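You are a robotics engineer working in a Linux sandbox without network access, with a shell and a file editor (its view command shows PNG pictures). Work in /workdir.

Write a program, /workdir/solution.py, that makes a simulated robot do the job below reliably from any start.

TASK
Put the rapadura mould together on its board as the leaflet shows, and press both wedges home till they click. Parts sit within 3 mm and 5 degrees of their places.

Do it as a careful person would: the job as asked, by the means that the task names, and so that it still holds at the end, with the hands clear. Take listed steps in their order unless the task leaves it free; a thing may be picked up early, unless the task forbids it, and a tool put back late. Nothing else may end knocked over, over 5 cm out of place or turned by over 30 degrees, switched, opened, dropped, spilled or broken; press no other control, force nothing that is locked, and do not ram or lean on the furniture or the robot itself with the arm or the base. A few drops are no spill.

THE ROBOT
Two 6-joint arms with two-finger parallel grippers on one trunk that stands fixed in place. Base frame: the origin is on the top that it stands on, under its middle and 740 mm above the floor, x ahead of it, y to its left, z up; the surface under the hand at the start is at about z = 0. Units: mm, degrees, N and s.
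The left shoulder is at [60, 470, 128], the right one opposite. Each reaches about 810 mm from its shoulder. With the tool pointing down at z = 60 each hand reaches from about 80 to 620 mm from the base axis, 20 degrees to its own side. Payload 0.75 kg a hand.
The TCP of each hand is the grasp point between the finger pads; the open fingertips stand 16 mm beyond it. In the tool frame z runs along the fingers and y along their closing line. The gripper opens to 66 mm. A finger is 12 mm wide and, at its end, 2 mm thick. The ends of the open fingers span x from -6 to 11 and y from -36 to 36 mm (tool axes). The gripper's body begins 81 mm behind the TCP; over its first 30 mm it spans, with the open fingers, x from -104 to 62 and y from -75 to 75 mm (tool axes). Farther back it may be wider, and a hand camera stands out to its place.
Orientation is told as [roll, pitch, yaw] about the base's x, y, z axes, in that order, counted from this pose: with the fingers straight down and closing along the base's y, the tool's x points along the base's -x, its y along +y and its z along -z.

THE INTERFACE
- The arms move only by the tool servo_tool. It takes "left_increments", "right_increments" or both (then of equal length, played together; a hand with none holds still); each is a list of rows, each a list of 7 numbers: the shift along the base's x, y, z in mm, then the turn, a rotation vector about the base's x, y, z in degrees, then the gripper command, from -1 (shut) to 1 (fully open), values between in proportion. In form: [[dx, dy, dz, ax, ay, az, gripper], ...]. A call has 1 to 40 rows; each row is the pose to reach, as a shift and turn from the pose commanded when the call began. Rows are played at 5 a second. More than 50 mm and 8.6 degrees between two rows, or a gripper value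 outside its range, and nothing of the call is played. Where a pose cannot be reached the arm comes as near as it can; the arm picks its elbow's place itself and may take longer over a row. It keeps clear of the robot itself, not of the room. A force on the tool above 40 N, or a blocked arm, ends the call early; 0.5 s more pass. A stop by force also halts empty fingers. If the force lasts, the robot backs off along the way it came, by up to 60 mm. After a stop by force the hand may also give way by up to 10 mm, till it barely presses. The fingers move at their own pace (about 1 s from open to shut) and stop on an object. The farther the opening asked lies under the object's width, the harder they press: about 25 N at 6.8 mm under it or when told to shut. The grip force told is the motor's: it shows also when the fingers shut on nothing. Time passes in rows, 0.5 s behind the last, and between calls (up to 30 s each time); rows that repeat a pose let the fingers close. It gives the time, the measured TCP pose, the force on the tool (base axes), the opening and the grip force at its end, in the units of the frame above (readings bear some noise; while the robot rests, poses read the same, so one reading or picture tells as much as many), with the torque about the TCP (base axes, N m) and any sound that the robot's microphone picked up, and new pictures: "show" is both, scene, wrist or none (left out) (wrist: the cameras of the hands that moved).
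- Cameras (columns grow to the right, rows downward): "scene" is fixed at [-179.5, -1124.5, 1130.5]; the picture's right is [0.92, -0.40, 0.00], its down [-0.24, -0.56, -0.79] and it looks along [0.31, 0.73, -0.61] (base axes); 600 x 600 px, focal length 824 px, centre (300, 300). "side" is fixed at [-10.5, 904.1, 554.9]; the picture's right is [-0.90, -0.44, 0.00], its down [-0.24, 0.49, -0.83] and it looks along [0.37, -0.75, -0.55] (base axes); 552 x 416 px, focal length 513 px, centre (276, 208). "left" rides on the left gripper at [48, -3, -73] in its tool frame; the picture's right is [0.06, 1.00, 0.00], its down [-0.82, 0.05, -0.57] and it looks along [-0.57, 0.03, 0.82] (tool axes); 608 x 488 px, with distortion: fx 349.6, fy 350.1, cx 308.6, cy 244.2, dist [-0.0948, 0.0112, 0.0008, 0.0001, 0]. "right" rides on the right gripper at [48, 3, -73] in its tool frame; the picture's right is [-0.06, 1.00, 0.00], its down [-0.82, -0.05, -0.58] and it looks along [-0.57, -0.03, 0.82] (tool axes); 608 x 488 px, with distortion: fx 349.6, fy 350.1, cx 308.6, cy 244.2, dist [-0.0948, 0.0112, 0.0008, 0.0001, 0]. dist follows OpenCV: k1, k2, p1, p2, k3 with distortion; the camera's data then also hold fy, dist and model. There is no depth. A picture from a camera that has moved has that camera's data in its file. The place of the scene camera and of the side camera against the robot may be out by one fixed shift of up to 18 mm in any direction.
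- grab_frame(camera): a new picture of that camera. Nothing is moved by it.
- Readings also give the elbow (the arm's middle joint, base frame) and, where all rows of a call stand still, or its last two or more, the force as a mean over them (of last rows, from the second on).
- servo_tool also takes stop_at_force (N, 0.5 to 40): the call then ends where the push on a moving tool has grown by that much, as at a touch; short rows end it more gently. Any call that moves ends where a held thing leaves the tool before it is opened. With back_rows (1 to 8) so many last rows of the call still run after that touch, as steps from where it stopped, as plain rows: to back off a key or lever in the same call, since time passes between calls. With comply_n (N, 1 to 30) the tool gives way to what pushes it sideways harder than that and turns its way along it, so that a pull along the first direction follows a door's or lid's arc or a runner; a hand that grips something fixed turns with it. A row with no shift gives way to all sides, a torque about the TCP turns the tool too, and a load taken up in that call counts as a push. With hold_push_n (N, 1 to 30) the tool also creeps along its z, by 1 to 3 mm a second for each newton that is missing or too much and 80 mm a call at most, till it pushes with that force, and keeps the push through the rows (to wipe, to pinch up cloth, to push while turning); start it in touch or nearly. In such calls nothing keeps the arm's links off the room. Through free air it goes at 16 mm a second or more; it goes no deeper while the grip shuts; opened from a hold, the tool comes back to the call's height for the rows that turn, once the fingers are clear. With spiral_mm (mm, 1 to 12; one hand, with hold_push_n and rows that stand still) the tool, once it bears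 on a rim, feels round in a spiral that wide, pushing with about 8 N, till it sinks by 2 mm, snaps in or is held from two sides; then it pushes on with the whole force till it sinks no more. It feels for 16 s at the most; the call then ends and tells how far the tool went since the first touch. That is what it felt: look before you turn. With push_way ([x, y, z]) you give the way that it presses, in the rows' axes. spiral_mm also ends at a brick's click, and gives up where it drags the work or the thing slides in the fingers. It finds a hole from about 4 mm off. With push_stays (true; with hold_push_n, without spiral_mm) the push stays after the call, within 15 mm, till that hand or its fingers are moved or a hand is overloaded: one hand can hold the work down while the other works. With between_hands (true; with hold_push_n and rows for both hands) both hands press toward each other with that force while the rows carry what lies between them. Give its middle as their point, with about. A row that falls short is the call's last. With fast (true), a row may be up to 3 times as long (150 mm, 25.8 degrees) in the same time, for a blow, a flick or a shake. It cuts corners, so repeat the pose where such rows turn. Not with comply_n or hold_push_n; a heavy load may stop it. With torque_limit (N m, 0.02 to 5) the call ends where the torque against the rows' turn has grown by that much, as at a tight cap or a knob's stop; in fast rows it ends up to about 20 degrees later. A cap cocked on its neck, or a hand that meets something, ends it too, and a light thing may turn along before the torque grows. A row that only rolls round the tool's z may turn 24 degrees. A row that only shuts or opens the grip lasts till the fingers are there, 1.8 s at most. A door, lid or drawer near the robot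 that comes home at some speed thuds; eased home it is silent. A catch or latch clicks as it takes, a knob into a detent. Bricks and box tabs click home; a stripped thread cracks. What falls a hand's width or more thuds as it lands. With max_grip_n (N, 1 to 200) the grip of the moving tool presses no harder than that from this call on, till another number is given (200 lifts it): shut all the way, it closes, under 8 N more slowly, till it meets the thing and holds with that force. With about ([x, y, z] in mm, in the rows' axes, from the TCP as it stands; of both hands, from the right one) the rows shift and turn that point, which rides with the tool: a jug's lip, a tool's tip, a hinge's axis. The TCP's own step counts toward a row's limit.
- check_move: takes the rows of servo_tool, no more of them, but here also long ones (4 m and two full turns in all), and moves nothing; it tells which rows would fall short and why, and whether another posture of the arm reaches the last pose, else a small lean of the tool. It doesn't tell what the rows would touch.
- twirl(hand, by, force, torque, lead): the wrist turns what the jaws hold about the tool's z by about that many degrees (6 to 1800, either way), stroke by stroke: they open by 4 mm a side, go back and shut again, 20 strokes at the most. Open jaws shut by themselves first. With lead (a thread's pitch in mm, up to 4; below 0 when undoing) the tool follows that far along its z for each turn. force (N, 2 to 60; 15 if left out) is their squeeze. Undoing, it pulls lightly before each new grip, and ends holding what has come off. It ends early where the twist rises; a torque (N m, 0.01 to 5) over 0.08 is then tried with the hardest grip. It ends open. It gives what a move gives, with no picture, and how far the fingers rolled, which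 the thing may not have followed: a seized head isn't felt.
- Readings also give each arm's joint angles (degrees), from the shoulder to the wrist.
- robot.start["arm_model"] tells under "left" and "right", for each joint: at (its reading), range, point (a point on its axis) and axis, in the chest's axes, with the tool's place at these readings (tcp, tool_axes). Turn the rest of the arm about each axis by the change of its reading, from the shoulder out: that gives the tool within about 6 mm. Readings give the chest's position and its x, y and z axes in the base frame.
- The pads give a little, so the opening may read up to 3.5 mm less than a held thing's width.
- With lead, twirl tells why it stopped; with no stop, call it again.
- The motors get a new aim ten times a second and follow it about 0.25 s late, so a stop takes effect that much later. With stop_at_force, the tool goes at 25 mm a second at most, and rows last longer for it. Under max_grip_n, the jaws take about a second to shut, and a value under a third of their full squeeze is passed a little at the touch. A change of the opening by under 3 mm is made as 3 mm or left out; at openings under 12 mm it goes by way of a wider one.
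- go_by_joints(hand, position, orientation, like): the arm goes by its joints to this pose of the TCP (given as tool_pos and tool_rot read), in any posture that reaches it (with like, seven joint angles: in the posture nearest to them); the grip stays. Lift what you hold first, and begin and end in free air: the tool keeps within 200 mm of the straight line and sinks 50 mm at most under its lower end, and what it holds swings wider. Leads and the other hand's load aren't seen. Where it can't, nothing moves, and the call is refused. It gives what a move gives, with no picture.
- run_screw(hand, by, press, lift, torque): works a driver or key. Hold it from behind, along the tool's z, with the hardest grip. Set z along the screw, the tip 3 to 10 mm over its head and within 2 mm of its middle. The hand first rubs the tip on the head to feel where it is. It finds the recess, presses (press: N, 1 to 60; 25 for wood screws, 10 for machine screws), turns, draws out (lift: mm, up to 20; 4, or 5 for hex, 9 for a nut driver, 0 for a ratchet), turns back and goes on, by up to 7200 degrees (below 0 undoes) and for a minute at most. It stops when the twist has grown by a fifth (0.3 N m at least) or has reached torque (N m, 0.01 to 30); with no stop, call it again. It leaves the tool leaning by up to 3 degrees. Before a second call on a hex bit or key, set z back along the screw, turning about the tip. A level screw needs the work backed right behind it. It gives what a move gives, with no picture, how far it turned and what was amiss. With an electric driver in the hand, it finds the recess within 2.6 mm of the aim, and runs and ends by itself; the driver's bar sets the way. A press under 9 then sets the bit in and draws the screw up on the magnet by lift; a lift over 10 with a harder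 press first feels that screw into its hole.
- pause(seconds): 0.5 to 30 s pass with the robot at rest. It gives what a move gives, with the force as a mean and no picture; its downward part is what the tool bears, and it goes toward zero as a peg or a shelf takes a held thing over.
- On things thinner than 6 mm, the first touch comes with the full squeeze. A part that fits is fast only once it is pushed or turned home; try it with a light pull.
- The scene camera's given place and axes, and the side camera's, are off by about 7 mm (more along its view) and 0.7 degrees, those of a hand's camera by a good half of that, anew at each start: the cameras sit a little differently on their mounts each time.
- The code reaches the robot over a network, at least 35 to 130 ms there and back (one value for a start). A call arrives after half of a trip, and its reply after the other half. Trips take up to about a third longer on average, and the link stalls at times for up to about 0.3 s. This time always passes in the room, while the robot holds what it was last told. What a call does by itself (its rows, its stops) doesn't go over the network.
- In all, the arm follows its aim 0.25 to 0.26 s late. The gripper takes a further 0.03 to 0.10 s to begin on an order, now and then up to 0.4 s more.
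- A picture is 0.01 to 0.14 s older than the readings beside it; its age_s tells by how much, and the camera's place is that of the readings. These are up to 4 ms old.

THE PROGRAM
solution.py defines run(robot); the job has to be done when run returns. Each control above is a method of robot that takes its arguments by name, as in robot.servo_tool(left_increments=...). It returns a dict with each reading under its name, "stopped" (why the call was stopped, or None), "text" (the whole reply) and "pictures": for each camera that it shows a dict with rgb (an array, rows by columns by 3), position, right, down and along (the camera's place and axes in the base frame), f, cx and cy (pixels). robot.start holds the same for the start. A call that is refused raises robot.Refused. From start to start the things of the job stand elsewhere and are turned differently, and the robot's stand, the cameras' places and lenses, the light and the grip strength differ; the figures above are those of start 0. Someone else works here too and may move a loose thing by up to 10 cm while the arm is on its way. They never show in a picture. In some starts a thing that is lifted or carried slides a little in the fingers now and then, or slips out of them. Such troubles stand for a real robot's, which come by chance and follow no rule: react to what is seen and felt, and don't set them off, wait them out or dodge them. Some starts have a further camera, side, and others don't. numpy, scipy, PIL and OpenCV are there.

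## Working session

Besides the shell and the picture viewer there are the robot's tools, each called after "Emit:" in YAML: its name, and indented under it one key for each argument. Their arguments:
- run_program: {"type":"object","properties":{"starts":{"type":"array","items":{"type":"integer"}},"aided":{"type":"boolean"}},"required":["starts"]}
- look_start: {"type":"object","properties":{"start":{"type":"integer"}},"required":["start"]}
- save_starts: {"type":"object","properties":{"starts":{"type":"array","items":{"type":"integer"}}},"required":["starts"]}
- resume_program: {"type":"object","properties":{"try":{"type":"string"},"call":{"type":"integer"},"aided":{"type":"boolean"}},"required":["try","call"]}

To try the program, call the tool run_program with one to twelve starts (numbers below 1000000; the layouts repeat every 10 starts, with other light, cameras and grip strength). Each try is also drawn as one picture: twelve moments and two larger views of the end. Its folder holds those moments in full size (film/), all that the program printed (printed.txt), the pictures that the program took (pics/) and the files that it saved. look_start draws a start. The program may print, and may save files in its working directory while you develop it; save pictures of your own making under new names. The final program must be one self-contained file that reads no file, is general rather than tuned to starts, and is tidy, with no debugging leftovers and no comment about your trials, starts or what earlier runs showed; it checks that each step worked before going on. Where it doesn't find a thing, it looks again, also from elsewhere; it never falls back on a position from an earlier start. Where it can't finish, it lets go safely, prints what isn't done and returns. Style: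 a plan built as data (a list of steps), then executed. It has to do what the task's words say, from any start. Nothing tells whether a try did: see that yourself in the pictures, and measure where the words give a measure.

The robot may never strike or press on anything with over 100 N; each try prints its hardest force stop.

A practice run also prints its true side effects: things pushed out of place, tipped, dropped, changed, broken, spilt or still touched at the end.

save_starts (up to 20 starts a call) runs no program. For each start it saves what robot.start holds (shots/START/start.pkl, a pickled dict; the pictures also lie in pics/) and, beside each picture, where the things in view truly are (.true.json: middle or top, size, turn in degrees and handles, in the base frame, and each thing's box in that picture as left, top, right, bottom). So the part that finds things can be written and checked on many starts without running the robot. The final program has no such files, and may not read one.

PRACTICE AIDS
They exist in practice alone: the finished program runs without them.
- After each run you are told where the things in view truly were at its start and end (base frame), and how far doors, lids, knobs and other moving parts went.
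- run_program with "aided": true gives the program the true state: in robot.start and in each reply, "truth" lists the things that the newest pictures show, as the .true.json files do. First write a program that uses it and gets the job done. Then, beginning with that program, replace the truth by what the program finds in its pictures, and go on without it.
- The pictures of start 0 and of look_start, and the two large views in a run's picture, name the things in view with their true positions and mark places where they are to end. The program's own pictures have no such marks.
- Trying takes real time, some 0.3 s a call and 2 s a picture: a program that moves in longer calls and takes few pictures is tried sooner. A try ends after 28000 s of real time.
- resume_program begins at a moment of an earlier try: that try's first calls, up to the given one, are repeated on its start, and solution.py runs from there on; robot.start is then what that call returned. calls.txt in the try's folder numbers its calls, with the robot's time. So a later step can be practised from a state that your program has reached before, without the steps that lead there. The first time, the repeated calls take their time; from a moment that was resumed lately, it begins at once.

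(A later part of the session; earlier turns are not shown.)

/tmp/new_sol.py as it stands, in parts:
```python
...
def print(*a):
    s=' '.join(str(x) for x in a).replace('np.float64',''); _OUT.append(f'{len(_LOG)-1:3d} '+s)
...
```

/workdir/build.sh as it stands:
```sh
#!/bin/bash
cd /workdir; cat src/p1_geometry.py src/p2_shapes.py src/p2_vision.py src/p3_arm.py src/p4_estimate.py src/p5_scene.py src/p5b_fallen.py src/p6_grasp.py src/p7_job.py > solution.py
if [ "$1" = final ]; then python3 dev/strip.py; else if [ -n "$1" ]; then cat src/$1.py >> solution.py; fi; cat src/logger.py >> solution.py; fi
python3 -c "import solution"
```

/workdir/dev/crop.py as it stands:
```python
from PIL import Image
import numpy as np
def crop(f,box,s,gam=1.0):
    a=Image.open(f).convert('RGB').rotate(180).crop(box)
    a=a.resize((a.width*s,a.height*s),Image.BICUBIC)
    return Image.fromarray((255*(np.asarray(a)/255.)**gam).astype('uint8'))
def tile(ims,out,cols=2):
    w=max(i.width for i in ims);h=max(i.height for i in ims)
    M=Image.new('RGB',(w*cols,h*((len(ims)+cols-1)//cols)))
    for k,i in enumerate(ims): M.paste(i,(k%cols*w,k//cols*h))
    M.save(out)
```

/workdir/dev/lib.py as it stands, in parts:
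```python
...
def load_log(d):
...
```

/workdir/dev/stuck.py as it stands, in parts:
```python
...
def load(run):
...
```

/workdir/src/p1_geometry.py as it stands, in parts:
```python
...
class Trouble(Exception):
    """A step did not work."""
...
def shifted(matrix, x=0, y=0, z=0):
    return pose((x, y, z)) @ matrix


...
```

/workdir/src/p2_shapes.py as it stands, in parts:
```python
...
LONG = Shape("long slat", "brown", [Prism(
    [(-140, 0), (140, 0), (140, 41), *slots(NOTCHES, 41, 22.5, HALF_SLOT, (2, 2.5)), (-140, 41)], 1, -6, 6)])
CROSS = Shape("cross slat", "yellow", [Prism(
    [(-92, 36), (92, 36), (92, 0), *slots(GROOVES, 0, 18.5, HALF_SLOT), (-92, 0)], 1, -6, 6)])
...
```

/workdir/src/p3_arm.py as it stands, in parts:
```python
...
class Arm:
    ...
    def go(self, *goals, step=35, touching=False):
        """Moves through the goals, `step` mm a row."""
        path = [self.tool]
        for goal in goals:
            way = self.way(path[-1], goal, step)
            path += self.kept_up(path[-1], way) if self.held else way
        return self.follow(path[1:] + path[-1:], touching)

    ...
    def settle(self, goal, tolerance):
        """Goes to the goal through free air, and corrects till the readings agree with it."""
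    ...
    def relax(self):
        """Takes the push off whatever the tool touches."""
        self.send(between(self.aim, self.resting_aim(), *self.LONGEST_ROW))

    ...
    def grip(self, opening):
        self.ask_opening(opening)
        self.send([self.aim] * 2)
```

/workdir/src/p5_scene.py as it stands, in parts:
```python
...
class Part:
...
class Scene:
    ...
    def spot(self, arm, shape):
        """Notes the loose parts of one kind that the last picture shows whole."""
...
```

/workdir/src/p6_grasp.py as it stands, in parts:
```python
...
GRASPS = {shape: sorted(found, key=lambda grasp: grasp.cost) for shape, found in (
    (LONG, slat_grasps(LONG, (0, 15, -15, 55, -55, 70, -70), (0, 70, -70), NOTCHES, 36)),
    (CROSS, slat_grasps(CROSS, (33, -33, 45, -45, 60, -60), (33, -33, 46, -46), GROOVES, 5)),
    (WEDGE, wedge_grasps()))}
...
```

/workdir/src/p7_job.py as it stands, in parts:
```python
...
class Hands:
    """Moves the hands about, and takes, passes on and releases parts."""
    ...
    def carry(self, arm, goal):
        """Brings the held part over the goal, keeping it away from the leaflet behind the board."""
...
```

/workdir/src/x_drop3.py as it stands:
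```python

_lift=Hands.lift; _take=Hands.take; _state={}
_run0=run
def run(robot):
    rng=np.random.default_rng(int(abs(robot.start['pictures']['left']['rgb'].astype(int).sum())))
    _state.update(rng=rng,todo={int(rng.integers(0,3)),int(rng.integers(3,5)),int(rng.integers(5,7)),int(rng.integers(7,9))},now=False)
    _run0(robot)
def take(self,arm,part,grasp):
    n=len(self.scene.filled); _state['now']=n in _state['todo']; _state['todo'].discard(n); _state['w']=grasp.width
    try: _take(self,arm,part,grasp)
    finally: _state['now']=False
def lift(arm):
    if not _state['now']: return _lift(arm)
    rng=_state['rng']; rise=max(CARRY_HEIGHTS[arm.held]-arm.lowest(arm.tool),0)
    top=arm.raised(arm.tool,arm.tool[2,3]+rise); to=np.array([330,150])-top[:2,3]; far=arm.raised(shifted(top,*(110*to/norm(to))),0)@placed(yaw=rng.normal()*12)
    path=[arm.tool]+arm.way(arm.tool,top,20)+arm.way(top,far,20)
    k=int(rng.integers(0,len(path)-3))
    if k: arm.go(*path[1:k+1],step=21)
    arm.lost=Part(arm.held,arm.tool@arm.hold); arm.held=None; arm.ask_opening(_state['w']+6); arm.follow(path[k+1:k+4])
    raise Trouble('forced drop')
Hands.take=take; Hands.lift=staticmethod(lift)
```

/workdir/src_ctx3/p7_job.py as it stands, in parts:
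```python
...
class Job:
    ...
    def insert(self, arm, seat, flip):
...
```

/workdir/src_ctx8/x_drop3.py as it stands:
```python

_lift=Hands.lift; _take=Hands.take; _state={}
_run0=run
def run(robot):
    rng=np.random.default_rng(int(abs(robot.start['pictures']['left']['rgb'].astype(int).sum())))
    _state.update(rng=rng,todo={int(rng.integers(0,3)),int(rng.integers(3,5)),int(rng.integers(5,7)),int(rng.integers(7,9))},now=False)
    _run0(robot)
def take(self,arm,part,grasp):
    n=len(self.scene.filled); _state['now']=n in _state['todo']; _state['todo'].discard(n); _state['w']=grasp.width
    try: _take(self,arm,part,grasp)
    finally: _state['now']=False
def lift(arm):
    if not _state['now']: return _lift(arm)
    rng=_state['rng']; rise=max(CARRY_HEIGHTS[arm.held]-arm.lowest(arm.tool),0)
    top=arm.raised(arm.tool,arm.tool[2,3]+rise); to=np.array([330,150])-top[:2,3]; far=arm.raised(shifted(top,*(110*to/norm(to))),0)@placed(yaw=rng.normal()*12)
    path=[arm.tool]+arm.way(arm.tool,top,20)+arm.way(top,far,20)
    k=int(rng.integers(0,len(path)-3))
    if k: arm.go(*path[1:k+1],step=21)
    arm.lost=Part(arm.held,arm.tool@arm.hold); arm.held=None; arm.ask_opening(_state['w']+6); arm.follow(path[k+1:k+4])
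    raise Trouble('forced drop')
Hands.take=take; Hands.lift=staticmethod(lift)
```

```bash
grep -v "^  " /tmp/mc_c.txt | cut -c1-200; grep -v "^  " /tmp/mc_l.txt | cut -c1-200
```

```text
64 [ 96. -37.   6.] ['SLIDE2', ([96.0, -37.0, 6.0], -96)]
79 [ 87. -69.   6.] ['SLIDE2', ([87.0, -69.0, 6.0], -75)]
144 [ 66. -72.   6.] ['take', '|', 'take', 'down', 'take', '|', 'take', 'down', 'take', '|', 'SLIDE2', ([66.0, -72.0, 6.0], -93)]
Counter({True: 238, 'tooth': 16, False: 3}) 243
Counter({True: 400, 'tooth': 19}) 399
```

```bash
cd /workdir && cat src/x_drop3.py | sed 's/todo={int(rng.integers(0,3)),int(rng.integers(3,5)),int(rng.integers(5,7)),int(rng.integers(7,9))}/todo={int(rng.integers(0,3)),int(rng.integers(3,7))},topple=True/' > src/x_tooth.py && cat >> src/x_tooth.py <<'EOF'
for _s in (LONG,CROSS):
    for _g in GRASPS[_s]:
        if _g.play==7: _g.cost-=6
    GRASPS[_s].sort(key=lambda g:g.cost)
_set_down=Hands.set_down
def set_down(self,arm,spot):
    if not (_state['topple'] and arm.held is CROSS and abs(spot[0,0])>.9 and spot[2,2]>.9 and -100<spot[1,3]<-60): return _set_down(self,arm,spot)
    _state['topple']=False; spot=shifted(spot,y=_state['rng'].uniform(0,8))
    self.carry(arm,spot); arm.settle(shifted(spot,z=10)@inv(arm.hold),1.5); arm.go(shifted(spot,z=-4)@inv(arm.hold),step=3,touching=True)
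    arm.lost=Part(CROSS,spot); arm.held=None; arm.relax(); arm.grip(60); arm.go(shifted(arm.tool,z=13),step=5); arm.go(shifted(arm.tool,y=38,z=5),step=6); arm.go(shifted(arm.tool,z=40),step=10)
    raise Trouble('forced topple')
Hands.set_down=set_down
EOF
./build.sh x_tooth
```

```text
(no output)
```

Emit:
run_program:
  starts: [104,102,108,100,101,103,105,106,107,109]
  aided: true

```text
start 104: the program ran to its end; ended at 1038 s after 582 calls; force stops 0; side effects: none; picture: runs/030_start104/film.png
truly, at the start (base frame, mm): long slat middle [328.0, 357.0, 21.0], turned 5.0 degrees; long slat middle [376.0, 453.0, 21.0], turned 2.0 degrees; long slat middle [341.0, 543.0, 21.0], turned 11.0 degrees; cross slat middle [98.0, -71.0, 18.0], turned -92.0 degrees; cross slat middle [168.0, -96.0, 18.0], turned -71.0 degrees; cross slat middle [272.0, -154.0, 18.0], turned -85.0 degrees; cross slat middle [392.0, -194.0, 18.0], turned -72.0 degrees; wedge middle [471.0, -8.0, 37.0], turned -108.0 degrees; wedge middle [454.0, -59.0, 37.0], turned -108.0 degrees; wedge holder middle [465.0, -28.0, 11.0], turned -108.0 degrees; leaflet middle [638.0, 197.0, 133.0], turned -93.0 degrees
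truly, at the end (base frame, mm): long slat middle [386.0, 151.0, 46.0], turned 90.0 degrees; long slat middle [320.0, 151.0, 46.0], turned -90.0 degrees; long slat middle [254.0, 151.0, 46.0], turned -90.0 degrees; cross slat middle [320.0, 256.0, 48.0], turned 0.0 degrees; cross slat middle [319.0, 46.0, 48.0], turned 0.0 degrees; cross slat middle [319.0, 186.0, 48.0], turned 0.0 degrees; cross slat middle [319.0, 116.0, 48.0], turned 0.0 degrees; wedge middle [353.0, 27.0, 61.0], turned -90.0 degrees; wedge middle [287.0, 27.0, 61.0], turned -90.0 degrees; rapadura block middle [658.0, -385.0, 51.0], turned -82.0 degrees
581 clear the hands
582 The mould is together, and both wedges have clicked.

start 102: the program ran to its end; ended at 1132 s after 622 calls; force stops 0; side effects: none; picture: runs/030_start102/film.png
truly, at the start (base frame, mm): long slat middle [341.0, 362.0, 21.0], turned 3.0 degrees; long slat middle [455.0, 434.0, 21.0], turned -13.0 degrees; long slat middle [402.0, 539.0, 21.0], turned -9.0 degrees; cross slat middle [165.0, -191.0, 18.0], turned -91.0 degrees; cross slat middle [253.0, -165.0, 18.0], turned -103.0 degrees; cross slat middle [316.0, -138.0, 18.0], turned -87.0 degrees; cross slat middle [429.0, -132.0, 18.0], turned -81.0 degrees; wedge middle [507.0, -131.0, 37.0], turned -94.0 degrees; wedge middle [503.0, -185.0, 37.0], turned -94.0 degrees; leaflet middle [620.0, 141.0, 133.0], turned -93.0 degrees; wedge holder middle [505.0, -153.0, 11.0], turned -94.0 degrees
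truly, at the end (base frame, mm): long slat middle [320.0, 149.0, 46.0], turned 90.0 degrees; long slat middle [386.0, 150.0, 46.0], turned -90.0 degrees; long slat middle [254.0, 149.0, 46.0], turned 90.0 degrees; cross slat middle [320.0, 44.0, 48.0], turned 180.0 degrees; cross slat middle [320.0, 114.0, 48.0], turned 180.0 degrees; cross slat middle [320.0, 184.0, 48.0], turned 0.0 degrees; cross slat middle [319.0, 255.0, 48.0], turned 0.0 degrees; wedge middle [353.0, 27.0, 61.0], turned -90.0 degrees; wedge middle [287.0, 27.0, 61.0], turned -90.0 degrees; wedge holder middle [505.0, -153.0, 11.0], turned -94.0 degrees; rapadura block middle [658.0, -385.0, 51.0], turned -82.0 degrees; rapadura block middle [655.0, -420.0, 17.0], turned -93.0 degrees
621 clear the hands
622 The mould is together, and both wedges have clicked.

start 108: the program ran to its end; ended at 777 s after 459 calls; force stops 0; side effects: none; picture: runs/030_start108/film.png
truly, at the start (base frame, mm): long slat middle [311.0, 364.0, 21.0], turned 6.0 degrees; long slat middle [341.0, 437.0, 21.0], turned 0.0 degrees; long slat middle [337.0, 478.0, 21.0], turned 3.0 degrees; cross slat middle [113.0, -137.0, 18.0], turned -103.0 degrees; cross slat middle [181.0, -157.0, 18.0], turned -100.0 degrees; cross slat middle [268.0, -139.0, 18.0], turned -70.0 degrees; cross slat middle [395.0, -161.0, 18.0], turned -60.0 degrees; wedge middle [524.0, -97.0, 37.0], turned -91.0 degrees; wedge middle [523.0, -151.0, 37.0], turned -91.0 degrees; wedge holder middle [523.0, -118.0, 11.0], turned -91.0 degrees; leaflet middle [622.0, 192.0, 133.0], turned -91.0 degrees
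truly, at the end (base frame, mm): long slat middle [386.0, 151.0, 46.0], turned 90.0 degrees; long slat middle [320.0, 150.0, 46.0], turned -90.0 degrees; long slat middle [254.0, 150.0, 46.0], turned -90.0 degrees; cross slat middle [320.0, 255.0, 48.0], turned -180.0 degrees; cross slat middle [320.0, 115.0, 48.0], turned 180.0 degrees; cross slat middle [321.0, 185.0, 48.0], turned 0.0 degrees; cross slat middle [321.0, 45.0, 48.0], turned 0.0 degrees; wedge middle [353.0, 27.0, 61.0], turned -90.0 degrees; wedge middle [287.0, 27.0, 61.0], turned -90.0 degrees; rapadura block middle [658.0, -385.0, 51.0], turned -82.0 degrees; wedge holder middle [523.0, -118.0, 11.0], turned -91.0 degrees; leaflet middle [622.0, 192.0, 133.0], turned -91.0 degrees
458 clear the hands
459 The mould is together, and both wedges have clicked.

start 100: the program ran to its end; ended at 803 s after 489 calls; force stops 0; side effects: none; picture: runs/030_start100/film.png
truly, at the start (base frame, mm): long slat middle [391.0, 372.0, 21.0], turned -13.0 degrees; long slat middle [352.0, 455.0, 21.0], turned -6.0 degrees; long slat middle [444.0, 538.0, 21.0], turned 13.0 degrees; cross slat middle [191.0, -52.0, 18.0], turned -72.0 degrees; cross slat middle [281.0, -154.0, 18.0], turned -94.0 degrees; cross slat middle [357.0, -166.0, 18.0], turned -92.0 degrees; cross slat middle [409.0, -197.0, 18.0], turned -102.0 degrees; wedge middle [493.0, -91.0, 37.0], turned -86.0 degrees; wedge middle [497.0, -145.0, 37.0], turned -86.0 degrees; wedge holder middle [495.0, -112.0, 11.0], turned -86.0 degrees; leaflet middle [687.0, 148.0, 133.0], turned -86.0 degrees
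truly, at the end (base frame, mm): long slat middle [435.0, 151.0, 46.0], turned -90.0 degrees; long slat middle [369.0, 151.0, 46.0], turned -90.0 degrees; long slat middle [303.0, 151.0, 46.0], turned 90.0 degrees; cross slat middle [369.0, 116.0, 48.0], turned 0.0 degrees; cross slat middle [369.0, 186.0, 48.0], turned 180.0 degrees; cross slat middle [370.0, 255.0, 48.0], turned 0.0 degrees; cross slat middle [369.0, 46.0, 48.0], turned 0.0 degrees; wedge middle [337.0, 27.0, 61.0], turned -90.0 degrees; wedge middle [403.0, 27.0, 61.0], turned -90.0 degrees; wedge holder middle [495.0, -111.0, 11.0], turned -85.0 degrees
488 clear the hands
489 The mould is together, and both wedges have clicked.

start 101: the program ran to its end; ended at 1026 s after 606 calls; force stops 0; side effects: none; picture: runs/030_start101/film.png
truly, at the start (base frame, mm): long slat middle [348.0, 397.0, 21.0], turned 1.0 degrees; long slat middle [351.0, 469.0, 21.0], turned 1.0 degrees; long slat middle [453.0, 532.0, 21.0], turned -6.0 degrees; cross slat middle [172.0, -160.0, 18.0], turned -122.0 degrees; cross slat middle [311.0, -138.0, 18.0], turned -108.0 degrees; cross slat middle [403.0, -197.0, 18.0], turned -91.0 degrees; cross slat middle [434.0, -160.0, 18.0], turned -90.0 degrees; wedge middle [502.0, -146.0, 37.0], turned -61.0 degrees; wedge middle [528.0, -194.0, 37.0], turned -61.0 degrees; wedge holder middle [512.0, -165.0, 11.0], turned -61.0 degrees; leaflet middle [665.0, 135.0, 133.0], turned -87.0 degrees
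truly, at the end (base frame, mm): long slat middle [304.0, 151.0, 46.0], turned -90.0 degrees; long slat middle [370.0, 151.0, 46.0], turned -90.0 degrees; long slat middle [436.0, 151.0, 46.0], turned -90.0 degrees; cross slat middle [370.0, 186.0, 48.0], turned 180.0 degrees; cross slat middle [370.0, 116.0, 48.0], turned 180.0 degrees; cross slat middle [370.0, 45.0, 48.0], turned 0.0 degrees; cross slat middle [369.0, 256.0, 48.0], turned 0.0 degrees; wedge middle [403.0, 27.0, 61.0], turned -90.0 degrees; wedge middle [337.0, 27.0, 61.0], turned -90.0 degrees; wedge holder middle [512.0, -165.0, 11.0], turned -61.0 degrees
605 clear the hands
606 The mould is together, and both wedges have clicked.

start 103: the program ran to its end; ended at 814 s after 496 calls; force stops 0; side effects: none; picture: runs/030_start103/film.png
truly, at the start (base frame, mm): long slat middle [328.0, 348.0, 21.0], turned -1.0 degrees; long slat middle [459.0, 423.0, 21.0], turned 8.0 degrees; long slat middle [437.0, 539.0, 21.0], turned 10.0 degrees; cross slat middle [211.0, -189.0, 18.0], turned -114.0 degrees; cross slat middle [337.0, -159.0, 18.0], turned -80.0 degrees; cross slat middle [409.0, -191.0, 18.0], turned -91.0 degrees; cross slat middle [461.0, -138.0, 18.0], turned -87.0 degrees; wedge middle [520.0, -37.0, 37.0], turned -99.0 degrees; wedge middle [512.0, -90.0, 37.0], turned -99.0 degrees; wedge holder middle [517.0, -58.0, 11.0], turned -99.0 degrees; leaflet middle [694.0, 76.0, 133.0], turned -95.0 degrees
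truly, at the end (base frame, mm): long slat middle [304.0, 150.0, 46.0], turned 90.0 degrees; long slat middle [436.0, 150.0, 46.0], turned -90.0 degrees; long slat middle [370.0, 150.0, 46.0], turned -90.0 degrees; cross slat middle [369.0, 115.0, 48.0], turned -180.0 degrees; cross slat middle [369.0, 185.0, 48.0], turned 0.0 degrees; cross slat middle [370.0, 255.0, 48.0], turned -180.0 degrees; cross slat middle [369.0, 45.0, 48.0], turned 0.0 degrees; wedge middle [403.0, 27.0, 61.0], turned -90.0 degrees; wedge middle [337.0, 27.0, 61.0], turned -90.0 degrees
495 clear the hands
496 The mould is together, and both wedges have clicked.

start 105: the program ran to its end; ended at 837 s after 481 calls; force stops 0; side effects: none; picture: runs/030_start105/film.png
truly, at the start (base frame, mm): long slat middle [322.0, 376.0, 21.0], turned -14.0 degrees; long slat middle [395.0, 465.0, 21.0], turned -1.0 degrees; long slat middle [392.0, 523.0, 21.0], turned -2.0 degrees; cross slat middle [113.0, -142.0, 18.0], turned -90.0 degrees; cross slat middle [191.0, -143.0, 18.0], turned -83.0 degrees; cross slat middle [242.0, -133.0, 18.0], turned -88.0 degrees; cross slat middle [294.0, -141.0, 18.0], turned -80.0 degrees; wedge middle [463.0, -91.0, 37.0], turned -92.0 degrees; wedge middle [461.0, -145.0, 37.0], turned -92.0 degrees; wedge holder middle [463.0, -113.0, 11.0], turned -92.0 degrees; leaflet middle [657.0, 151.0, 133.0], turned -92.0 degrees
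truly, at the end (base frame, mm): long slat middle [385.0, 151.0, 46.0], turned -90.0 degrees; long slat middle [319.0, 151.0, 46.0], turned -90.0 degrees; long slat middle [253.0, 150.0, 46.0], turned -90.0 degrees; cross slat middle [319.0, 46.0, 48.0], turned -180.0 degrees; cross slat middle [319.0, 115.0, 48.0], turned 180.0 degrees; cross slat middle [320.0, 255.0, 48.0], turned 0.0 degrees; cross slat middle [319.0, 185.0, 48.0], turned 0.0 degrees; wedge middle [287.0, 27.0, 61.0], turned -90.0 degrees; wedge middle [353.0, 27.0, 61.0], turned -90.0 degrees; wedge holder middle [463.0, -112.0, 11.0], turned -92.0 degrees; rapadura block middle [658.0, -385.0, 51.0], turned -82.0 degrees
480 clear the hands
481 The mould is together, and both wedges have clicked.

start 106: the program ran to its end; ended at 451 s after 258 calls; force stops 6, the hardest at 45 N; side effects: none; picture: runs/030_start106/film.png
truly, at the start (base frame, mm): long slat middle [354.0, 375.0, 21.0], turned 3.0 degrees; long slat middle [374.0, 442.0, 21.0], turned -1.0 degrees; long slat middle [358.0, 521.0, 21.0], turned -13.0 degrees; cross slat middle [131.0, -106.0, 18.0], turned -128.0 degrees; cross slat middle [225.0, -160.0, 18.0], turned -95.0 degrees; cross slat middle [440.0, -170.0, 18.0], turned -85.0 degrees; cross slat middle [281.0, -155.0, 18.0], turned -87.0 degrees; wedge middle [555.0, -104.0, 37.0], turned -126.0 degrees; wedge middle [524.0, -148.0, 37.0], turned -126.0 degrees; wedge holder middle [543.0, -122.0, 11.0], turned -126.0 degrees; leaflet middle [637.0, 172.0, 133.0], turned -94.0 degrees
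truly, at the end (base frame, mm): long slat middle [351.0, 338.0, 21.0], turned 2.0 degrees; long slat middle [319.0, 151.0, 46.0], turned -90.0 degrees; long slat middle [386.0, 150.0, 46.0], turned -90.0 degrees; cross slat middle [131.0, -106.0, 18.0], turned -128.0 degrees; cross slat middle [225.0, -160.0, 18.0], turned -95.0 degrees; cross slat middle [440.0, -170.0, 18.0], turned -85.0 degrees; cross slat middle [281.0, -155.0, 18.0], turned -87.0 degrees; wedge middle [555.0, -104.0, 37.0], turned -126.0 degrees; wedge middle [524.0, -148.0, 37.0], turned -126.0 degrees; rapadura block middle [658.0, -385.0, 51.0], turned -82.0 degrees
opped in row 2 (left hand): the force on the tool passed its limit at 40 N (the readings are from after the stop); the commanded pose is now the measured one
258 Not done: stand long slat 3 in its groove; lay cross slat 1 into its notches; lay cross slat 2 into its notches; lay cross slat 3 into its notches; lay cross slat 4 into its notches; press wedge 1 home; press wedge 2 home; clear the hands

start 107: the program ran to its end; ended at 1918 s after 850 calls; force stops 0; side effects: none; picture: runs/030_start107/film.png
truly, at the start (base frame, mm): long slat middle [331.0, 375.0, 21.0], turned 0.0 degrees; long slat middle [310.0, 434.0, 21.0], turned -3.0 degrees; long slat middle [357.0, 512.0, 21.0], turned 11.0 degrees; cross slat middle [170.0, -33.0, 18.0], turned -81.0 degrees; cross slat middle [258.0, -138.0, 18.0], turned -81.0 degrees; cross slat middle [333.0, -135.0, 18.0], turned -91.0 degrees; cross slat middle [400.0, -141.0, 18.0], turned -78.0 degrees; wedge middle [488.0, -53.0, 37.0], turned -109.0 degrees; wedge middle [471.0, -104.0, 37.0], turned -109.0 degrees; leaflet middle [618.0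, 242.0, 133.0], turned -94.0 degrees; rapadura block middle [658.0, -385.0, 51.0], turned -82.0 degrees; rapadura block middle [655.0, -420.0, 17.0], turned -93.0 degrees; rapadura block middle [660.0, -350.0, 17.0], turned -86.0 degrees; wedge holder middle [481.0, -73.0, 11.0], turned -109.0 degrees
truly, at the end (base frame, mm): long slat middle [320.0, 150.0, 46.0], turned -90.0 degrees; long slat middle [386.0, 150.0, 46.0], turned -90.0 degrees; long slat middle [254.0, 150.0, 46.0], turned -90.0 degrees; cross slat middle [320.0, 255.0, 48.0], turned 0.0 degrees; cross slat middle [319.0, 185.0, 48.0], turned 180.0 degrees; cross slat middle [319.0, 115.0, 48.0], turned 180.0 degrees; cross slat middle [320.0, 45.0, 48.0], turned -180.0 degrees; wedge middle [353.0, 27.0, 61.0], turned -90.0 degrees; wedge middle [287.0, 27.0, 61.0], turned -90.0 degrees; leaflet middle [618.0, 242.0, 133.0], turned -94.0 degrees; rapadura block middle [658.0, -385.0, 51.0], turned -82.0 degrees
849 clear the hands
850 The mould is together, and both wedges have clicked.

start 109: the program ran to its end; ended at 897 s after 512 calls; force stops 0; side effects: none; picture: runs/030_start109/film.png
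truly, at the start (base frame, mm): long slat middle [345.0, 361.0, 21.0], turned -4.0 degrees; long slat middle [309.0, 433.0, 21.0], turned -11.0 degrees; long slat middle [400.0, 531.0, 21.0], turned -3.0 degrees; cross slat middle [127.0, -67.0, 18.0], turned -72.0 degrees; cross slat middle [253.0, -155.0, 18.0], turned -88.0 degrees; cross slat middle [212.0, -152.0, 18.0], turned -88.0 degrees; cross slat middle [468.0, -107.0, 18.0], turned -110.0 degrees; wedge middle [550.0, -64.0, 37.0], turned -83.0 degrees; wedge middle [557.0, -117.0, 37.0], turned -83.0 degrees; leaflet middle [626.0, 218.0, 133.0], turned -85.0 degrees; rapadura block middle [658.0, -385.0, 51.0], turned -82.0 degrees; rapadura block middle [655.0, -420.0, 17.0], turned -93.0 degrees; rapadura block middle [660.0, -350.0, 17.0], turned -86.0 degrees
truly, at the end (base frame, mm): long slat middle [320.0, 151.0, 46.0], turned 90.0 degrees; long slat middle [386.0, 151.0, 46.0], turned -90.0 degrees; long slat middle [254.0, 151.0, 46.0], turned -90.0 degrees; cross slat middle [320.0, 256.0, 48.0], turned 0.0 degrees; cross slat middle [319.0, 186.0, 48.0], turned 180.0 degrees; cross slat middle [319.0, 46.0, 48.0], turned 0.0 degrees; cross slat middle [319.0, 115.0, 48.0], turned -180.0 degrees; wedge middle [353.0, 27.0, 61.0], turned -91.0 degrees; wedge middle [287.0, 27.0, 61.0], turned -90.0 degrees; rapadura block middle [658.0, -385.0, 51.0], turned -82.0 degrees; leaflet middle [626.0, 218.0, 133.0], turned -85.0 degrees; rapadura block middle [655.0, -420.0, 17.0], turned -93.0 degrees
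511 clear the hands
512 The mould is together, and both wedges have clicked.
```

```bash
cd /workdir && grep -vE "hover|line up|down |in seat" runs/030_start106/out.txt | sed -n '/TROUBLE/,$p' | cut -c1-210 | head -70
```

```text
 63 stand long slat 2 in its groove: TROUBLE forced drop
 63 recover
 78 stand long slat 2 in its groove
 88      fallen? 0.8 962 [343.6 340.6  20.7] up [-0.0, 0.0, 1.0]
 90   found long slat [((344.0), (341.0), (20.0), 3), ((366.0), (445.0), (21.0), -1)]
 90   chose [366.5 444.7  20.5] [ 3.   0.  36.2  0.   0.   0. ] 0.7
 93    take 45 [ 0.7 -0.6  1.7 -0.  -0.4 -0.1]
 97    gripped 11.4 [0.6 0.2 0.3]
110    peck  0 [-0.3 -0.8  0.1 -0.1 -0.   0. ] [-3.   3.4  3.1] 0.2
116 stand long slat 3 in its groove
116   relay left [343.5 340.6  20.5] [([58.0, 0.0, 36.0], [0.0, 0.0, -1.0]), ([-70.0, -14.0, 39.0], [0.0, 1.0, -0.0]), ([58.0, 0.0, 36.0], [0.0, 0.0, -1.0])]
119    take 45 [ 1.1 -0.7 -0.1  0.  -0.   0.2]
122    !! stopped in row 2 (left hand): the force on the tool passed its limit at 43 N (the readings are from after the stop); the commanded pose is now the measured one None 28.0 [401.8 343.7  46.5]
123 stand long slat 3 in its groove: TROUBLE the left arm did not get through: stopped in row 2 (left hand): the force on the tool passed its limit at 43 N (the readings are from after the stop); the commanded 
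123 recover
138 stand long slat 3 in its groove
138   relay left [344.2 340.6  20.6] [([58.0, 0.0, 36.0], [0.0, 0.0, -1.0]), ([-70.0, -14.0, 39.0], [0.0, 1.0, -0.0]), ([58.0, 0.0, 36.0], [0.0, 0.0, -1.0])]
142    take 45 [ 3.7 -0.  -1.4  0.1  0.4 -0. ]
144    take 32 [ 0.3 -0.9  0.   0.   0.1 -0.1]
149    !! stopped in row 2 (left hand): the force on the tool passed its limit at 43 N (the readings are from after the stop); the commanded pose is now the measured one None 27.5 [402.5 343.2  46.8]
150 stand long slat 3 in its groove: TROUBLE the left arm did not get through: stopped in row 2 (left hand): the force on the tool passed its limit at 43 N (the readings are from after the stop); the commanded 
150 recover
165 stand long slat 3 in its groove
165   relay left [344.5 341.   20.6] [([58.0, 0.0, 36.0], [0.0, 0.0, -1.0]), ([-70.0, -14.0, 39.0], [0.0, 1.0, -0.0]), ([58.0, 0.0, 36.0], [0.0, 0.0, -1.0])]
169    take 45 [ 3.5 -1.2  0.2  0.   0.2  0.1]
172    take 32 [ 0.5  0.3 -0.9  0.1  0.1  0. ]
176    !! stopped in row 2 (left hand): the force on the tool passed its limit at 42 N (the readings are from after the stop); the commanded pose is now the measured one None 27.2 [403.1 342.5  46.4]
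177 stand long slat 3 in its groove: TROUBLE the left arm did not get through: stopped in row 2 (left hand): the force on the tool passed its limit at 42 N (the readings are from after the stop); the commanded 
177 recover
192 stand long slat 3 in its groove
192   relay left [344.5 341.3  20.7] [([58.0, 0.0, 36.0], [0.0, 0.0, -1.0]), ([-70.0, -14.0, 39.0], [0.0, 1.0, -0.0]), ([58.0, 0.0, 36.0], [0.0, 0.0, -1.0])]
195    take 45 [ 3.2  0.1 -0.4 -0.1 -0.1  0.1]
197    take 32 [-1.  -0.1 -0.1  0.   0.2  0.1]
201    !! stopped in row 2 (left hand): the force on the tool passed its limit at 45 N (the readings are from after the stop); the commanded pose is now the measured one None 27.5 [404.1 343.4  46.5]
202 stand long slat 3 in its groove: TROUBLE the left arm did not get through: stopped in row 2 (left hand): the force on the tool passed its limit at 45 N (the readings are from after the stop); the commanded 
202 recover
217 stand long slat 3 in its groove
217   relay left [344.6 341.3  20.7] [([58.0, 0.0, 36.0], [0.0, 0.0, -1.0]), ([-70.0, -14.0, 39.0], [0.0, 1.0, -0.0]), ([58.0, 0.0, 36.0], [0.0, 0.0, -1.0])]
222    take 45 [ 2.6 -0.8  0.7  0.  -0.1 -0.1]
224    take 32 [ 0.4 -0.5  0.8  0.  -0.  -0.1]
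228    !! stopped in row 2 (left hand): the force on the tool passed its limit at 42 N (the readings are from after the stop); the commanded pose is now the measured one None 27.0 [402.7 344.3  46.5]
229 stand long slat 3 in its groove: TROUBLE the left arm did not get through: stopped in row 2 (left hand): the force on the tool passed its limit at 42 N (the readings are from after the stop); the commanded 
229 recover
244 stand long slat 3 in its groove
244   relay left [344.6 341.5  20.7] [([58.0, 0.0, 36.0], [0.0, 0.0, -1.0]), ([-70.0, -14.0, 39.0], [0.0, 1.0, -0.0]), ([58.0, 0.0, 36.0], [0.0, 0.0, -1.0])]
248    take 45 [ 2.1 -0.6  0.5  0.   0.2 -0.2]
252    !! stopped in row 2 (left hand): the force on the tool passed its limit at 40 N (the readings are from after the stop); the commanded pose is now the measured one None 27.5 [401.7 343.4  46. ]
253 stand long slat 3 in its groove: TROUBLE the left arm did not get through: stopped in row 2 (left hand): the force on the tool passed its limit at 40 N (the readings are from after the stop); the commanded 
258 Not done: stand long slat 3 in its groove; lay cross slat 1 into its notches; lay cross slat 2 into its notches; lay cross slat 3 into its notches; lay cross slat 4 into its notches; press wedge 1 home; pre
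```

```bash
cd /workdir && grep -E "TROUBLE|relay|fallen|slide |aside|settle|!!|found" runs/030_start107/out.txt | cut -c1-190 | head -70; for k in 0 1 2 3 4 5 8 9; do echo == $k; grep -E "TROUBLE|slide |aside|settle|gripped 5" runs/030_start10$k/out.txt | cut -c1-120; done
```

```text
 16   found wedge [((469.0), (-98.0), (37.0), -110), ((487.0), (-46.0), (37.0), -110)]
 20   found cross slat [((331.0), (-131.0), (18.0), 89), ((256.0), (-134.0), (18.0), 100), ((398.0), (-136.0), (18.0), 102), ((167.0), (-30.0), (18.0), 99)]
 23   found long slat [((321.0), (379.0), (21.0), 1), ((348.0), (517.0), (20.0), 11), ((304.0), (438.0), (21.0), 177)]
 95 stand long slat 3 in its groove: TROUBLE forced drop
123      fallen? 0.6 829 [343.2 534.    5.2] up [-0.0, -1.0, 0.02]
143      fallen? 0.17 330 [285.3 149.7  13. ] up [-0.06, -0.05, 1.0]
154      fallen? 0.13 613 [ 298.7 -115.6   16. ] up [0.02, 0.04, 1.0]
165      fallen? 0.61 549 [342.6 534.4   5.8] up [0.01, 1.0, 0.0]
180      fallen? 0.08 667 [231.9 -79.6  24. ] up [-0.0, -0.0, -1.0]
191      fallen? 0.14 486 [233.6 300.4  11.6] up [-0.01, 0.02, -1.0]
202      fallen? 0.02 707 [ 381.  -348.8   20. ] up [-0.0, -0.02, -1.0]
202   found long slat []
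202 stand long slat 3 in its groove: TROUBLE no loose long slat is to be seen
230      fallen? 0.56 811 [343.  535.3   8. ] up [-0.0, 1.0, -0.03]
250      fallen? 0.11 425 [286.3 149.2  21.3] up [-0.02, -0.16, -0.99]
261      fallen? 0.09 501 [ 356.6 -114.3   16.9] up [0.03, -0.29, -0.96]
272      fallen? 0.61 546 [342.2 534.4   5.9] up [0.0, 1.0, -0.01]
287      fallen? 0.08 654 [231.7 -79.7  18.8] up [-0.02, -0.02, -1.0]
298      fallen? 0.13 537 [223.7 295.8  19.8] up [-0.01, -0.03, -1.0]
309      fallen? 0.02 662 [ 381.2 -348.8   21.7] up [0.01, -0.02, -1.0]
309   found long slat []
309 stand long slat 3 in its groove: TROUBLE no loose long slat is to be seen
337      fallen? 0.61 821 [342.2 534.9   5.3] up [-0.0, -1.0, 0.01]
357      fallen? 0.11 404 [287.4 149.   16.4] up [0.02, 0.04, -1.0]
368      fallen? 0.14 609 [ 297.6 -119.3   14.1] up [-0.03, 0.11, 0.99]
379      fallen? 0.61 543 [342.2 534.5   6.7] up [-0.0, -1.0, -0.03]
394      fallen? 0.07 664 [231.7 -78.4  23.7] up [-0.01, 0.0, -1.0]
405      fallen? 0.15 549 [226.  298.1  20. ] up [-0.01, -0.12, -0.99]
416      fallen? 0.02 701 [ 379.4 -348.2   18. ] up [-0.01, -0.03, -1.0]
416   found long slat []
416 stand long slat 3 in its groove: TROUBLE no loose long slat is to be seen
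444      fallen? 0.62 811 [342.7 535.6   7.7] up [0.0, 1.0, -0.02]
444   found long slat [((343.0), (536.0), (8.0), -172)]
444   relay left [342.7 535.6   7.7] [([0.0, 14.0, 33.0], [0.0, -1.0, -0.0]), ([73.0, -14.0, 20.0], [0.0, 1.0, -0.0]), ([-3.0, 0.0, 36.0], [0.0, 0.0, -1.0])]
588 lay cross slat 3 into its notches: TROUBLE forced drop
618      fallen? 0.77 719 [427.1 -91.6  15.8] up [0.0, -0.8, -0.61]
618      fallen? 0.67 282 [169.6 -28.7  23.9] up [-0.05, -0.03, 1.0]
618   found cross slat [((427.0), (-92.0), (16.0), 75), ((169.0), (-28.0), (18.0), -83)]
640 lay cross slat 3 into its notches: TROUBLE forced topple
673      fallen? 0.76 757 [288.5 -57.    5.9] up [-0.0, -1.0, 0.0]
673   found cross slat [((427.0), (-92.0), (16.0), 75), ((288.0), (-57.0), (6.0), 0)]
673   relay right [427.1 -91.6  15.8] [([-33.0, -14.0, 2.0], [0.0, 1.0, -0.0]), ([48.0, 0.0, 34.0], [0.0, 0.0, -1.0])]
723   relay right [288.5 -57.    5.9] [([-33.0, -14.0, 2.0], [0.0, 1.0, -0.0]), ([48.0, 0.0, 34.0], [0.0, 0.0, -1.0])]
784    settle 7.037449232479567 [ 0.9 -0.3 -6.9 -0.4  0.5  0.1] [6.7 6.2 0. ]
807    !!  snap 28.8 [283.1  39.3  89.2]
845    !!  snap 28.8 [348.8  36.9  86.3]
== 0
 85 stand long slat 3 in its groove: TROUBLE forced drop
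116 stand long slat 3 in its groove: TROUBLE the long slat is not where it was
150    gripped 56.0 [0.6 0.1 0.1]
253 lay cross slat 2 into its notches: TROUBLE forced drop
385    gripped 51.7 [-0.7  0.4 -0. ]
== 1
 58 stand long slat 2 in its groove: TROUBLE the long slat has slipped out of the fingers
120    gripped 56.0 [-0.4  0.6 -0.1]
273 lay cross slat 3 into its notches: TROUBLE forced drop
312 lay cross slat 3 into its notches: TROUBLE the cross slat has slipped out of the fingers
361 lay cross slat 3 into its notches: TROUBLE forced topple
403    gripped 51.6 [ 0.1  0.6 -0.3]
484    gripped 51.6 [-0.6  0.3  0.9]
== 2
 59 stand long slat 2 in its groove: TROUBLE forced drop
119    gripped 55.9 [-0.5  0.1  0.6]
179    settle 6.268835457549291 [-0.8  0.9 -6.   0.7  0.6 -0.1] [  8.2 -16.9   1.4]
226 lay cross slat 2 into its notches: TROUBLE the cross slat has slipped out of the fingers
302 lay cross slat 3 into its notches: TROUBLE forced drop
343 lay cross slat 3 into its notches: TROUBLE the cross slat has slipped out of the fingers
396 lay cross slat 3 into its notches: TROUBLE forced topple
442    settle 6.373767586602198 [-0.2  0.9 -6.3  0.3  0.1  0.1] [  4.  -14.2   1.3]
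486    gripped 51.7 [ 0.4 -0.8  0. ]
== 3
 56 stand long slat 2 in its groove: TROUBLE forced drop
152    settle 7.825360711923915 [ 1.  -1.7  7.5 -0.3 -0.2 -0.1] [  5.4 -13.3   0.6]
229 lay cross slat 3 into its notches: TROUBLE forced drop
280 lay cross slat 3 into its notches: TROUBLE forced topple
324    gripped 51.8 [ 0.2  1.1 -0.3]
398    settle 6.738962250920867 [-0.1  1.7 -6.5  0.4  0.2  0.2] [-0.5  0.9 -0.2]
== 4
 70 stand long slat 2 in its groove: TROUBLE forced drop
163 lay cross slat 1 into its notches: TROUBLE forced drop
260 lay cross slat 2 into its notches: TROUBLE forced topple
365 lay cross slat 3 into its notches: TROUBLE the cross slat has slipped out of the fingers
== 5
 61 stand long slat 2 in its groove: TROUBLE forced drop
120    gripped 56.2 [ 0.1 -0.2  0.5]
191 lay cross slat 1 into its notches: TROUBLE forced drop
385    gripped 51.9 [ 0.6 -0.  -0.1]
== 8
 60 stand long slat 2 in its groove: TROUBLE forced drop
125    gripped 55.9 [0.2 0.6 0.4]
312 lay cross slat 4 into its notches: TROUBLE forced drop
354    gripped 51.7 [ 0.6  0.1 -0.2]
== 9
 56 stand long slat 2 in its groove: TROUBLE forced drop
 89    gripped 56.2 [0.3 0.  0.1]
221 lay cross slat 2 into its notches: TROUBLE forced topple
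356 lay cross slat 4 into its notches: TROUBLE forced drop
```

```bash
cd /workdir && python3 - <<'EOF'
import pickle,glob,sys
sys.path.insert(0,'dev')
from lib import *
from PIL import ImageDraw
d='runs/030_start107'; log=load_log(d); F=pickle.load(open(d+'/fits.pkl','rb'))
calls=sorted({f['call'] for f in F if 110<f['call']<=123 and f['name']=='long slat'}); print(calls)
ims=[]
for c in calls[-5:]:
    f=[f for f in F if f['call']==c and f['name']=='long slat']; f=max(f,key=lambda f:f['count']*(f['score']-.4))
    p=list(log[c][2]['pictures'].values())[0]; im=Image.fromarray(p['rgb']); dr=ImageDraw.Draw(im)
    for u in f['px'].astype(float): dr.point(tuple(u),fill=(0,255,255))
    ims.append(im.rotate(180))
l=load_log('runs/030_start106'); ims.append(Image.fromarray(list(l[119][2]['pictures'].values())[0]['rgb']).rotate(180))
W=Image.new('RGB',(608*3,488*2))
for k,im in enumerate(ims): W.paste(im,(k%3*608,k//3*488))
W.save('v/m.png')
EOF
grep -h "fallen?" runs/02[4-9]_*/out.txt runs/030_*/out.txt | awk '$3>=0.45 && $3<0.68' | sort -k3,3n | cut -c1-100 | awk '{$1="";print}' | head -70
```

```text
[112, 115, 117, 119, 121, 123]
 fallen? 0.45 229 [424.5 -71.7 23.9] up [0.06, -0.49, 0.87]
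 fallen? 0.46 358 [103.4 -71.6 19.8] up [0.02, 0.52, 0.85]
 fallen? 0.46 50 [295.8 79.4 11.7] up [-0.02, 0.22, 0.98]
 fallen? 0.48 307 [ 474.9 -114.4 17.2] up [0.01, 0.52, 0.85]
 fallen? 0.48 165 [ 144.1 -252.6 25.4] up [-0.06, -0.74, 0.67]
 fallen? 0.48 112 [332.3 68.8 20. ] up [0.02, -0.46, 0.89]
 fallen? 0.49 190 [ 99.3 -66.4 18.6] up [-0.01, -0.58, 0.82]
 fallen? 0.49 95 [ 388.8 -262.8 60.6] up [-0.01, 0.67, 0.74]
 fallen? 0.5 164 [ 221.9 -282.8 35.5] up [0.54, -0.76, 0.36]
 fallen? 0.52 135 [181.7 -80.5 58.7] up [-0.3, -0.67, 0.68]
 fallen? 0.53 551 [ 99.3 -72.3 22.1] up [-0.0, -0.0, 1.0]
 fallen? 0.53 149 [385. 139.6 18.7] up [-0.0, 0.52, 0.86]
 fallen? 0.54 161 [ 98.9 -38.7 16.9] up [0.01, -0.58, 0.81]
 fallen? 0.55 323 [ 115.9 -175.5 13.5] up [0.03, 0.35, 0.94]
 fallen? 0.55 598 [ 173.1 -150. 10.1] up [-0.0, -0.01, 1.0]
 fallen? 0.55 284 [ 118.2 -172.6 20. ] up [-0.02, -0.42, 0.91]
 fallen? 0.56 811 [343. 535.3 8. ] up [-0.0, 1.0, -0.03]
 fallen? 0.56 595 [ 173.2 -149.9 10.1] up [0.0, 0.01, 1.0]
 fallen? 0.56 545 [ 97.7 -70.5 20. ] up [-0.0, -0.02, 1.0]
 fallen? 0.57 542 [ 98.6 -72. 18.4] up [-0.01, -0.01, 1.0]
 fallen? 0.57 130 [340.1 132.9 13.8] up [0.01, 0.68, 0.73]
 fallen? 0.57 313 [ 497.6 -144.7 37.2] up [-0.04, 0.01, 1.0]
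 fallen? 0.58 1126 [411.5 413.4 21.2] up [0.0, 0.0, 1.0]
 fallen? 0.58 663 [ 229.5 -310.7 2.8] up [-0.01, -1.0, -0.01]
 fallen? 0.59 748 [313.3 -99.3 18.5] up [-0.0, 0.42, -0.91]
 fallen? 0.59 748 [313.3 -99.3 18.6] up [-0.0, 0.42, -0.91]
 fallen? 0.59 651 [ 417.7 -183.1 19.3] up [-0.0, 0.01, 1.0]
 fallen? 0.59 301 [ 506.5 -132. 36.5] up [-0.01, -0.01, 1.0]
 fallen? 0.6 1062 [418.1 485. 21.8] up [-0.0, 0.0, 1.0]
 fallen? 0.6 829 [343.2 534. 5.2] up [-0.0, -1.0, 0.02]
 fallen? 0.6 587 [ 183.7 -156.7 19.8] up [-0.0, 0.0, 1.0]
 fallen? 0.6 591 [ 183.7 -156.8 19.8] up [0.0, -0.0, 1.0]
 fallen? 0.6 602 [ 99. -71.9 21.4] up [-0.01, 0.0, 1.0]
 fallen? 0.61 549 [342.6 534.4 5.8] up [0.01, 1.0, 0.0]
 fallen? 0.61 508 [ 404.8 -193.5 19.8] up [0.01, 0.01, 1.0]
 fallen? 0.61 643 [ 331.1 -162.2 20.3] up [-0.0, 0.01, 1.0]
 fallen? 0.61 643 [ 331.2 -162.2 20.3] up [-0.0, 0.01, 1.0]
 fallen? 0.61 546 [342.2 534.4 5.9] up [0.0, 1.0, -0.01]
 fallen? 0.61 821 [342.2 534.9 5.3] up [-0.0, -1.0, 0.01]
 fallen? 0.61 543 [342.2 534.5 6.7] up [-0.0, -1.0, -0.03]
 fallen? 0.62 645 [ 412.1 -194.6 18.9] up [-0.01, 0.01, 1.0]
 fallen? 0.62 597 [ 99.1 -72.4 21.3] up [0.01, -0.0, 1.0]
 fallen? 0.62 811 [342.7 535.6 7.7] up [0.0, 1.0, -0.02]
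 fallen? 0.62 301 [553. -99.1 36.9] up [-0.01, -0.01, 1.0]
 fallen? 0.62 314 [ 523.6 -190.3 35.7] up [-0.01, 0.01, 1.0]
 fallen? 0.62 314 [ 523.6 -190.3 35.8] up [-0.01, 0.01, 1.0]
 fallen? 0.63 985 [433.5 539.9 22.7] up [-0.0, -0.0, 1.0]
 fallen? 0.63 810 [393.9 491.4 6.7] up [-0.01, 1.0, 0.01]
 fallen? 0.63 260 [ 502.4 -142. 35.1] up [-0.02, -0.0, 1.0]
 fallen? 0.63 580 [421.9 -91.9 33.2] up [0.19, -0.02, 0.98]
 fallen? 0.64 837 [393.6 563.5 6.3] up [-0.0, 1.0, 0.03]
 fallen? 0.64 1037 [393.7 494.3 22. ] up [-0.0, -0.0, 1.0]
 fallen? 0.64 1036 [385.7 473.1 22. ] up [-0.0, -0.01, 1.0]
 fallen? 0.64 478 [167.9 -96.6 18.2] up [0.0, 0.0, 1.0]
 fallen? 0.64 626 [420.8 -91.3 33.5] up [-0.18, 0.01, 0.98]
 fallen? 0.64 750 [ 82.3 -131.9 5.4] up [-0.0, 1.0, 0.04]
 fallen? 0.65 929 [428.1 417.9 6.1] up [0.0, 1.0, 0.0]
 fallen? 0.65 955 [372. 442.3 21.9] up [-0.0, 0.0, 1.0]
 fallen? 0.65 754 [ 87.2 -125.9 6.1] up [0.0, -1.0, 0.01]
 fallen? 0.65 771 [ 392.9 -190. 7.5] up [-0.0, 1.0, 0.01]
 fallen? 0.65 233 [471.8 -7.1 36.6] up [0.0, 0.0, 1.0]
 fallen? 0.66 1016 [344.8 504.6 22.4] up [0.0, -0.0, 1.0]
 fallen? 0.66 1000 [366.4 417.2 21.7] up [-0.0, 0.0, 1.0]
 fallen? 0.66 1047 [444.1 539.3 22.4] up [0.0, 0.0, 1.0]
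 fallen? 0.66 514 [ 405. -192.5 17.1] up [0.0, -0.0, 1.0]
 fallen? 0.66 610 [ 391.2 -145.2 18.4] up [-0.0, -0.01, 1.0]
 fallen? 0.66 404 [ 406.3 -196.9 19.2] up [-0.01, -0.01, 1.0]
 fallen? 0.66 579 [ 435.9 -158. 17.1] up [-0.0, 0.02, 1.0]
 fallen? 0.66 310 [471.4 -7.7 36.3] up [0.01, 0.0, 1.0]
 fallen? 0.67 173 [ 558.9 -276.1 9.6] up [1.0, 0.0, 0.01]
```

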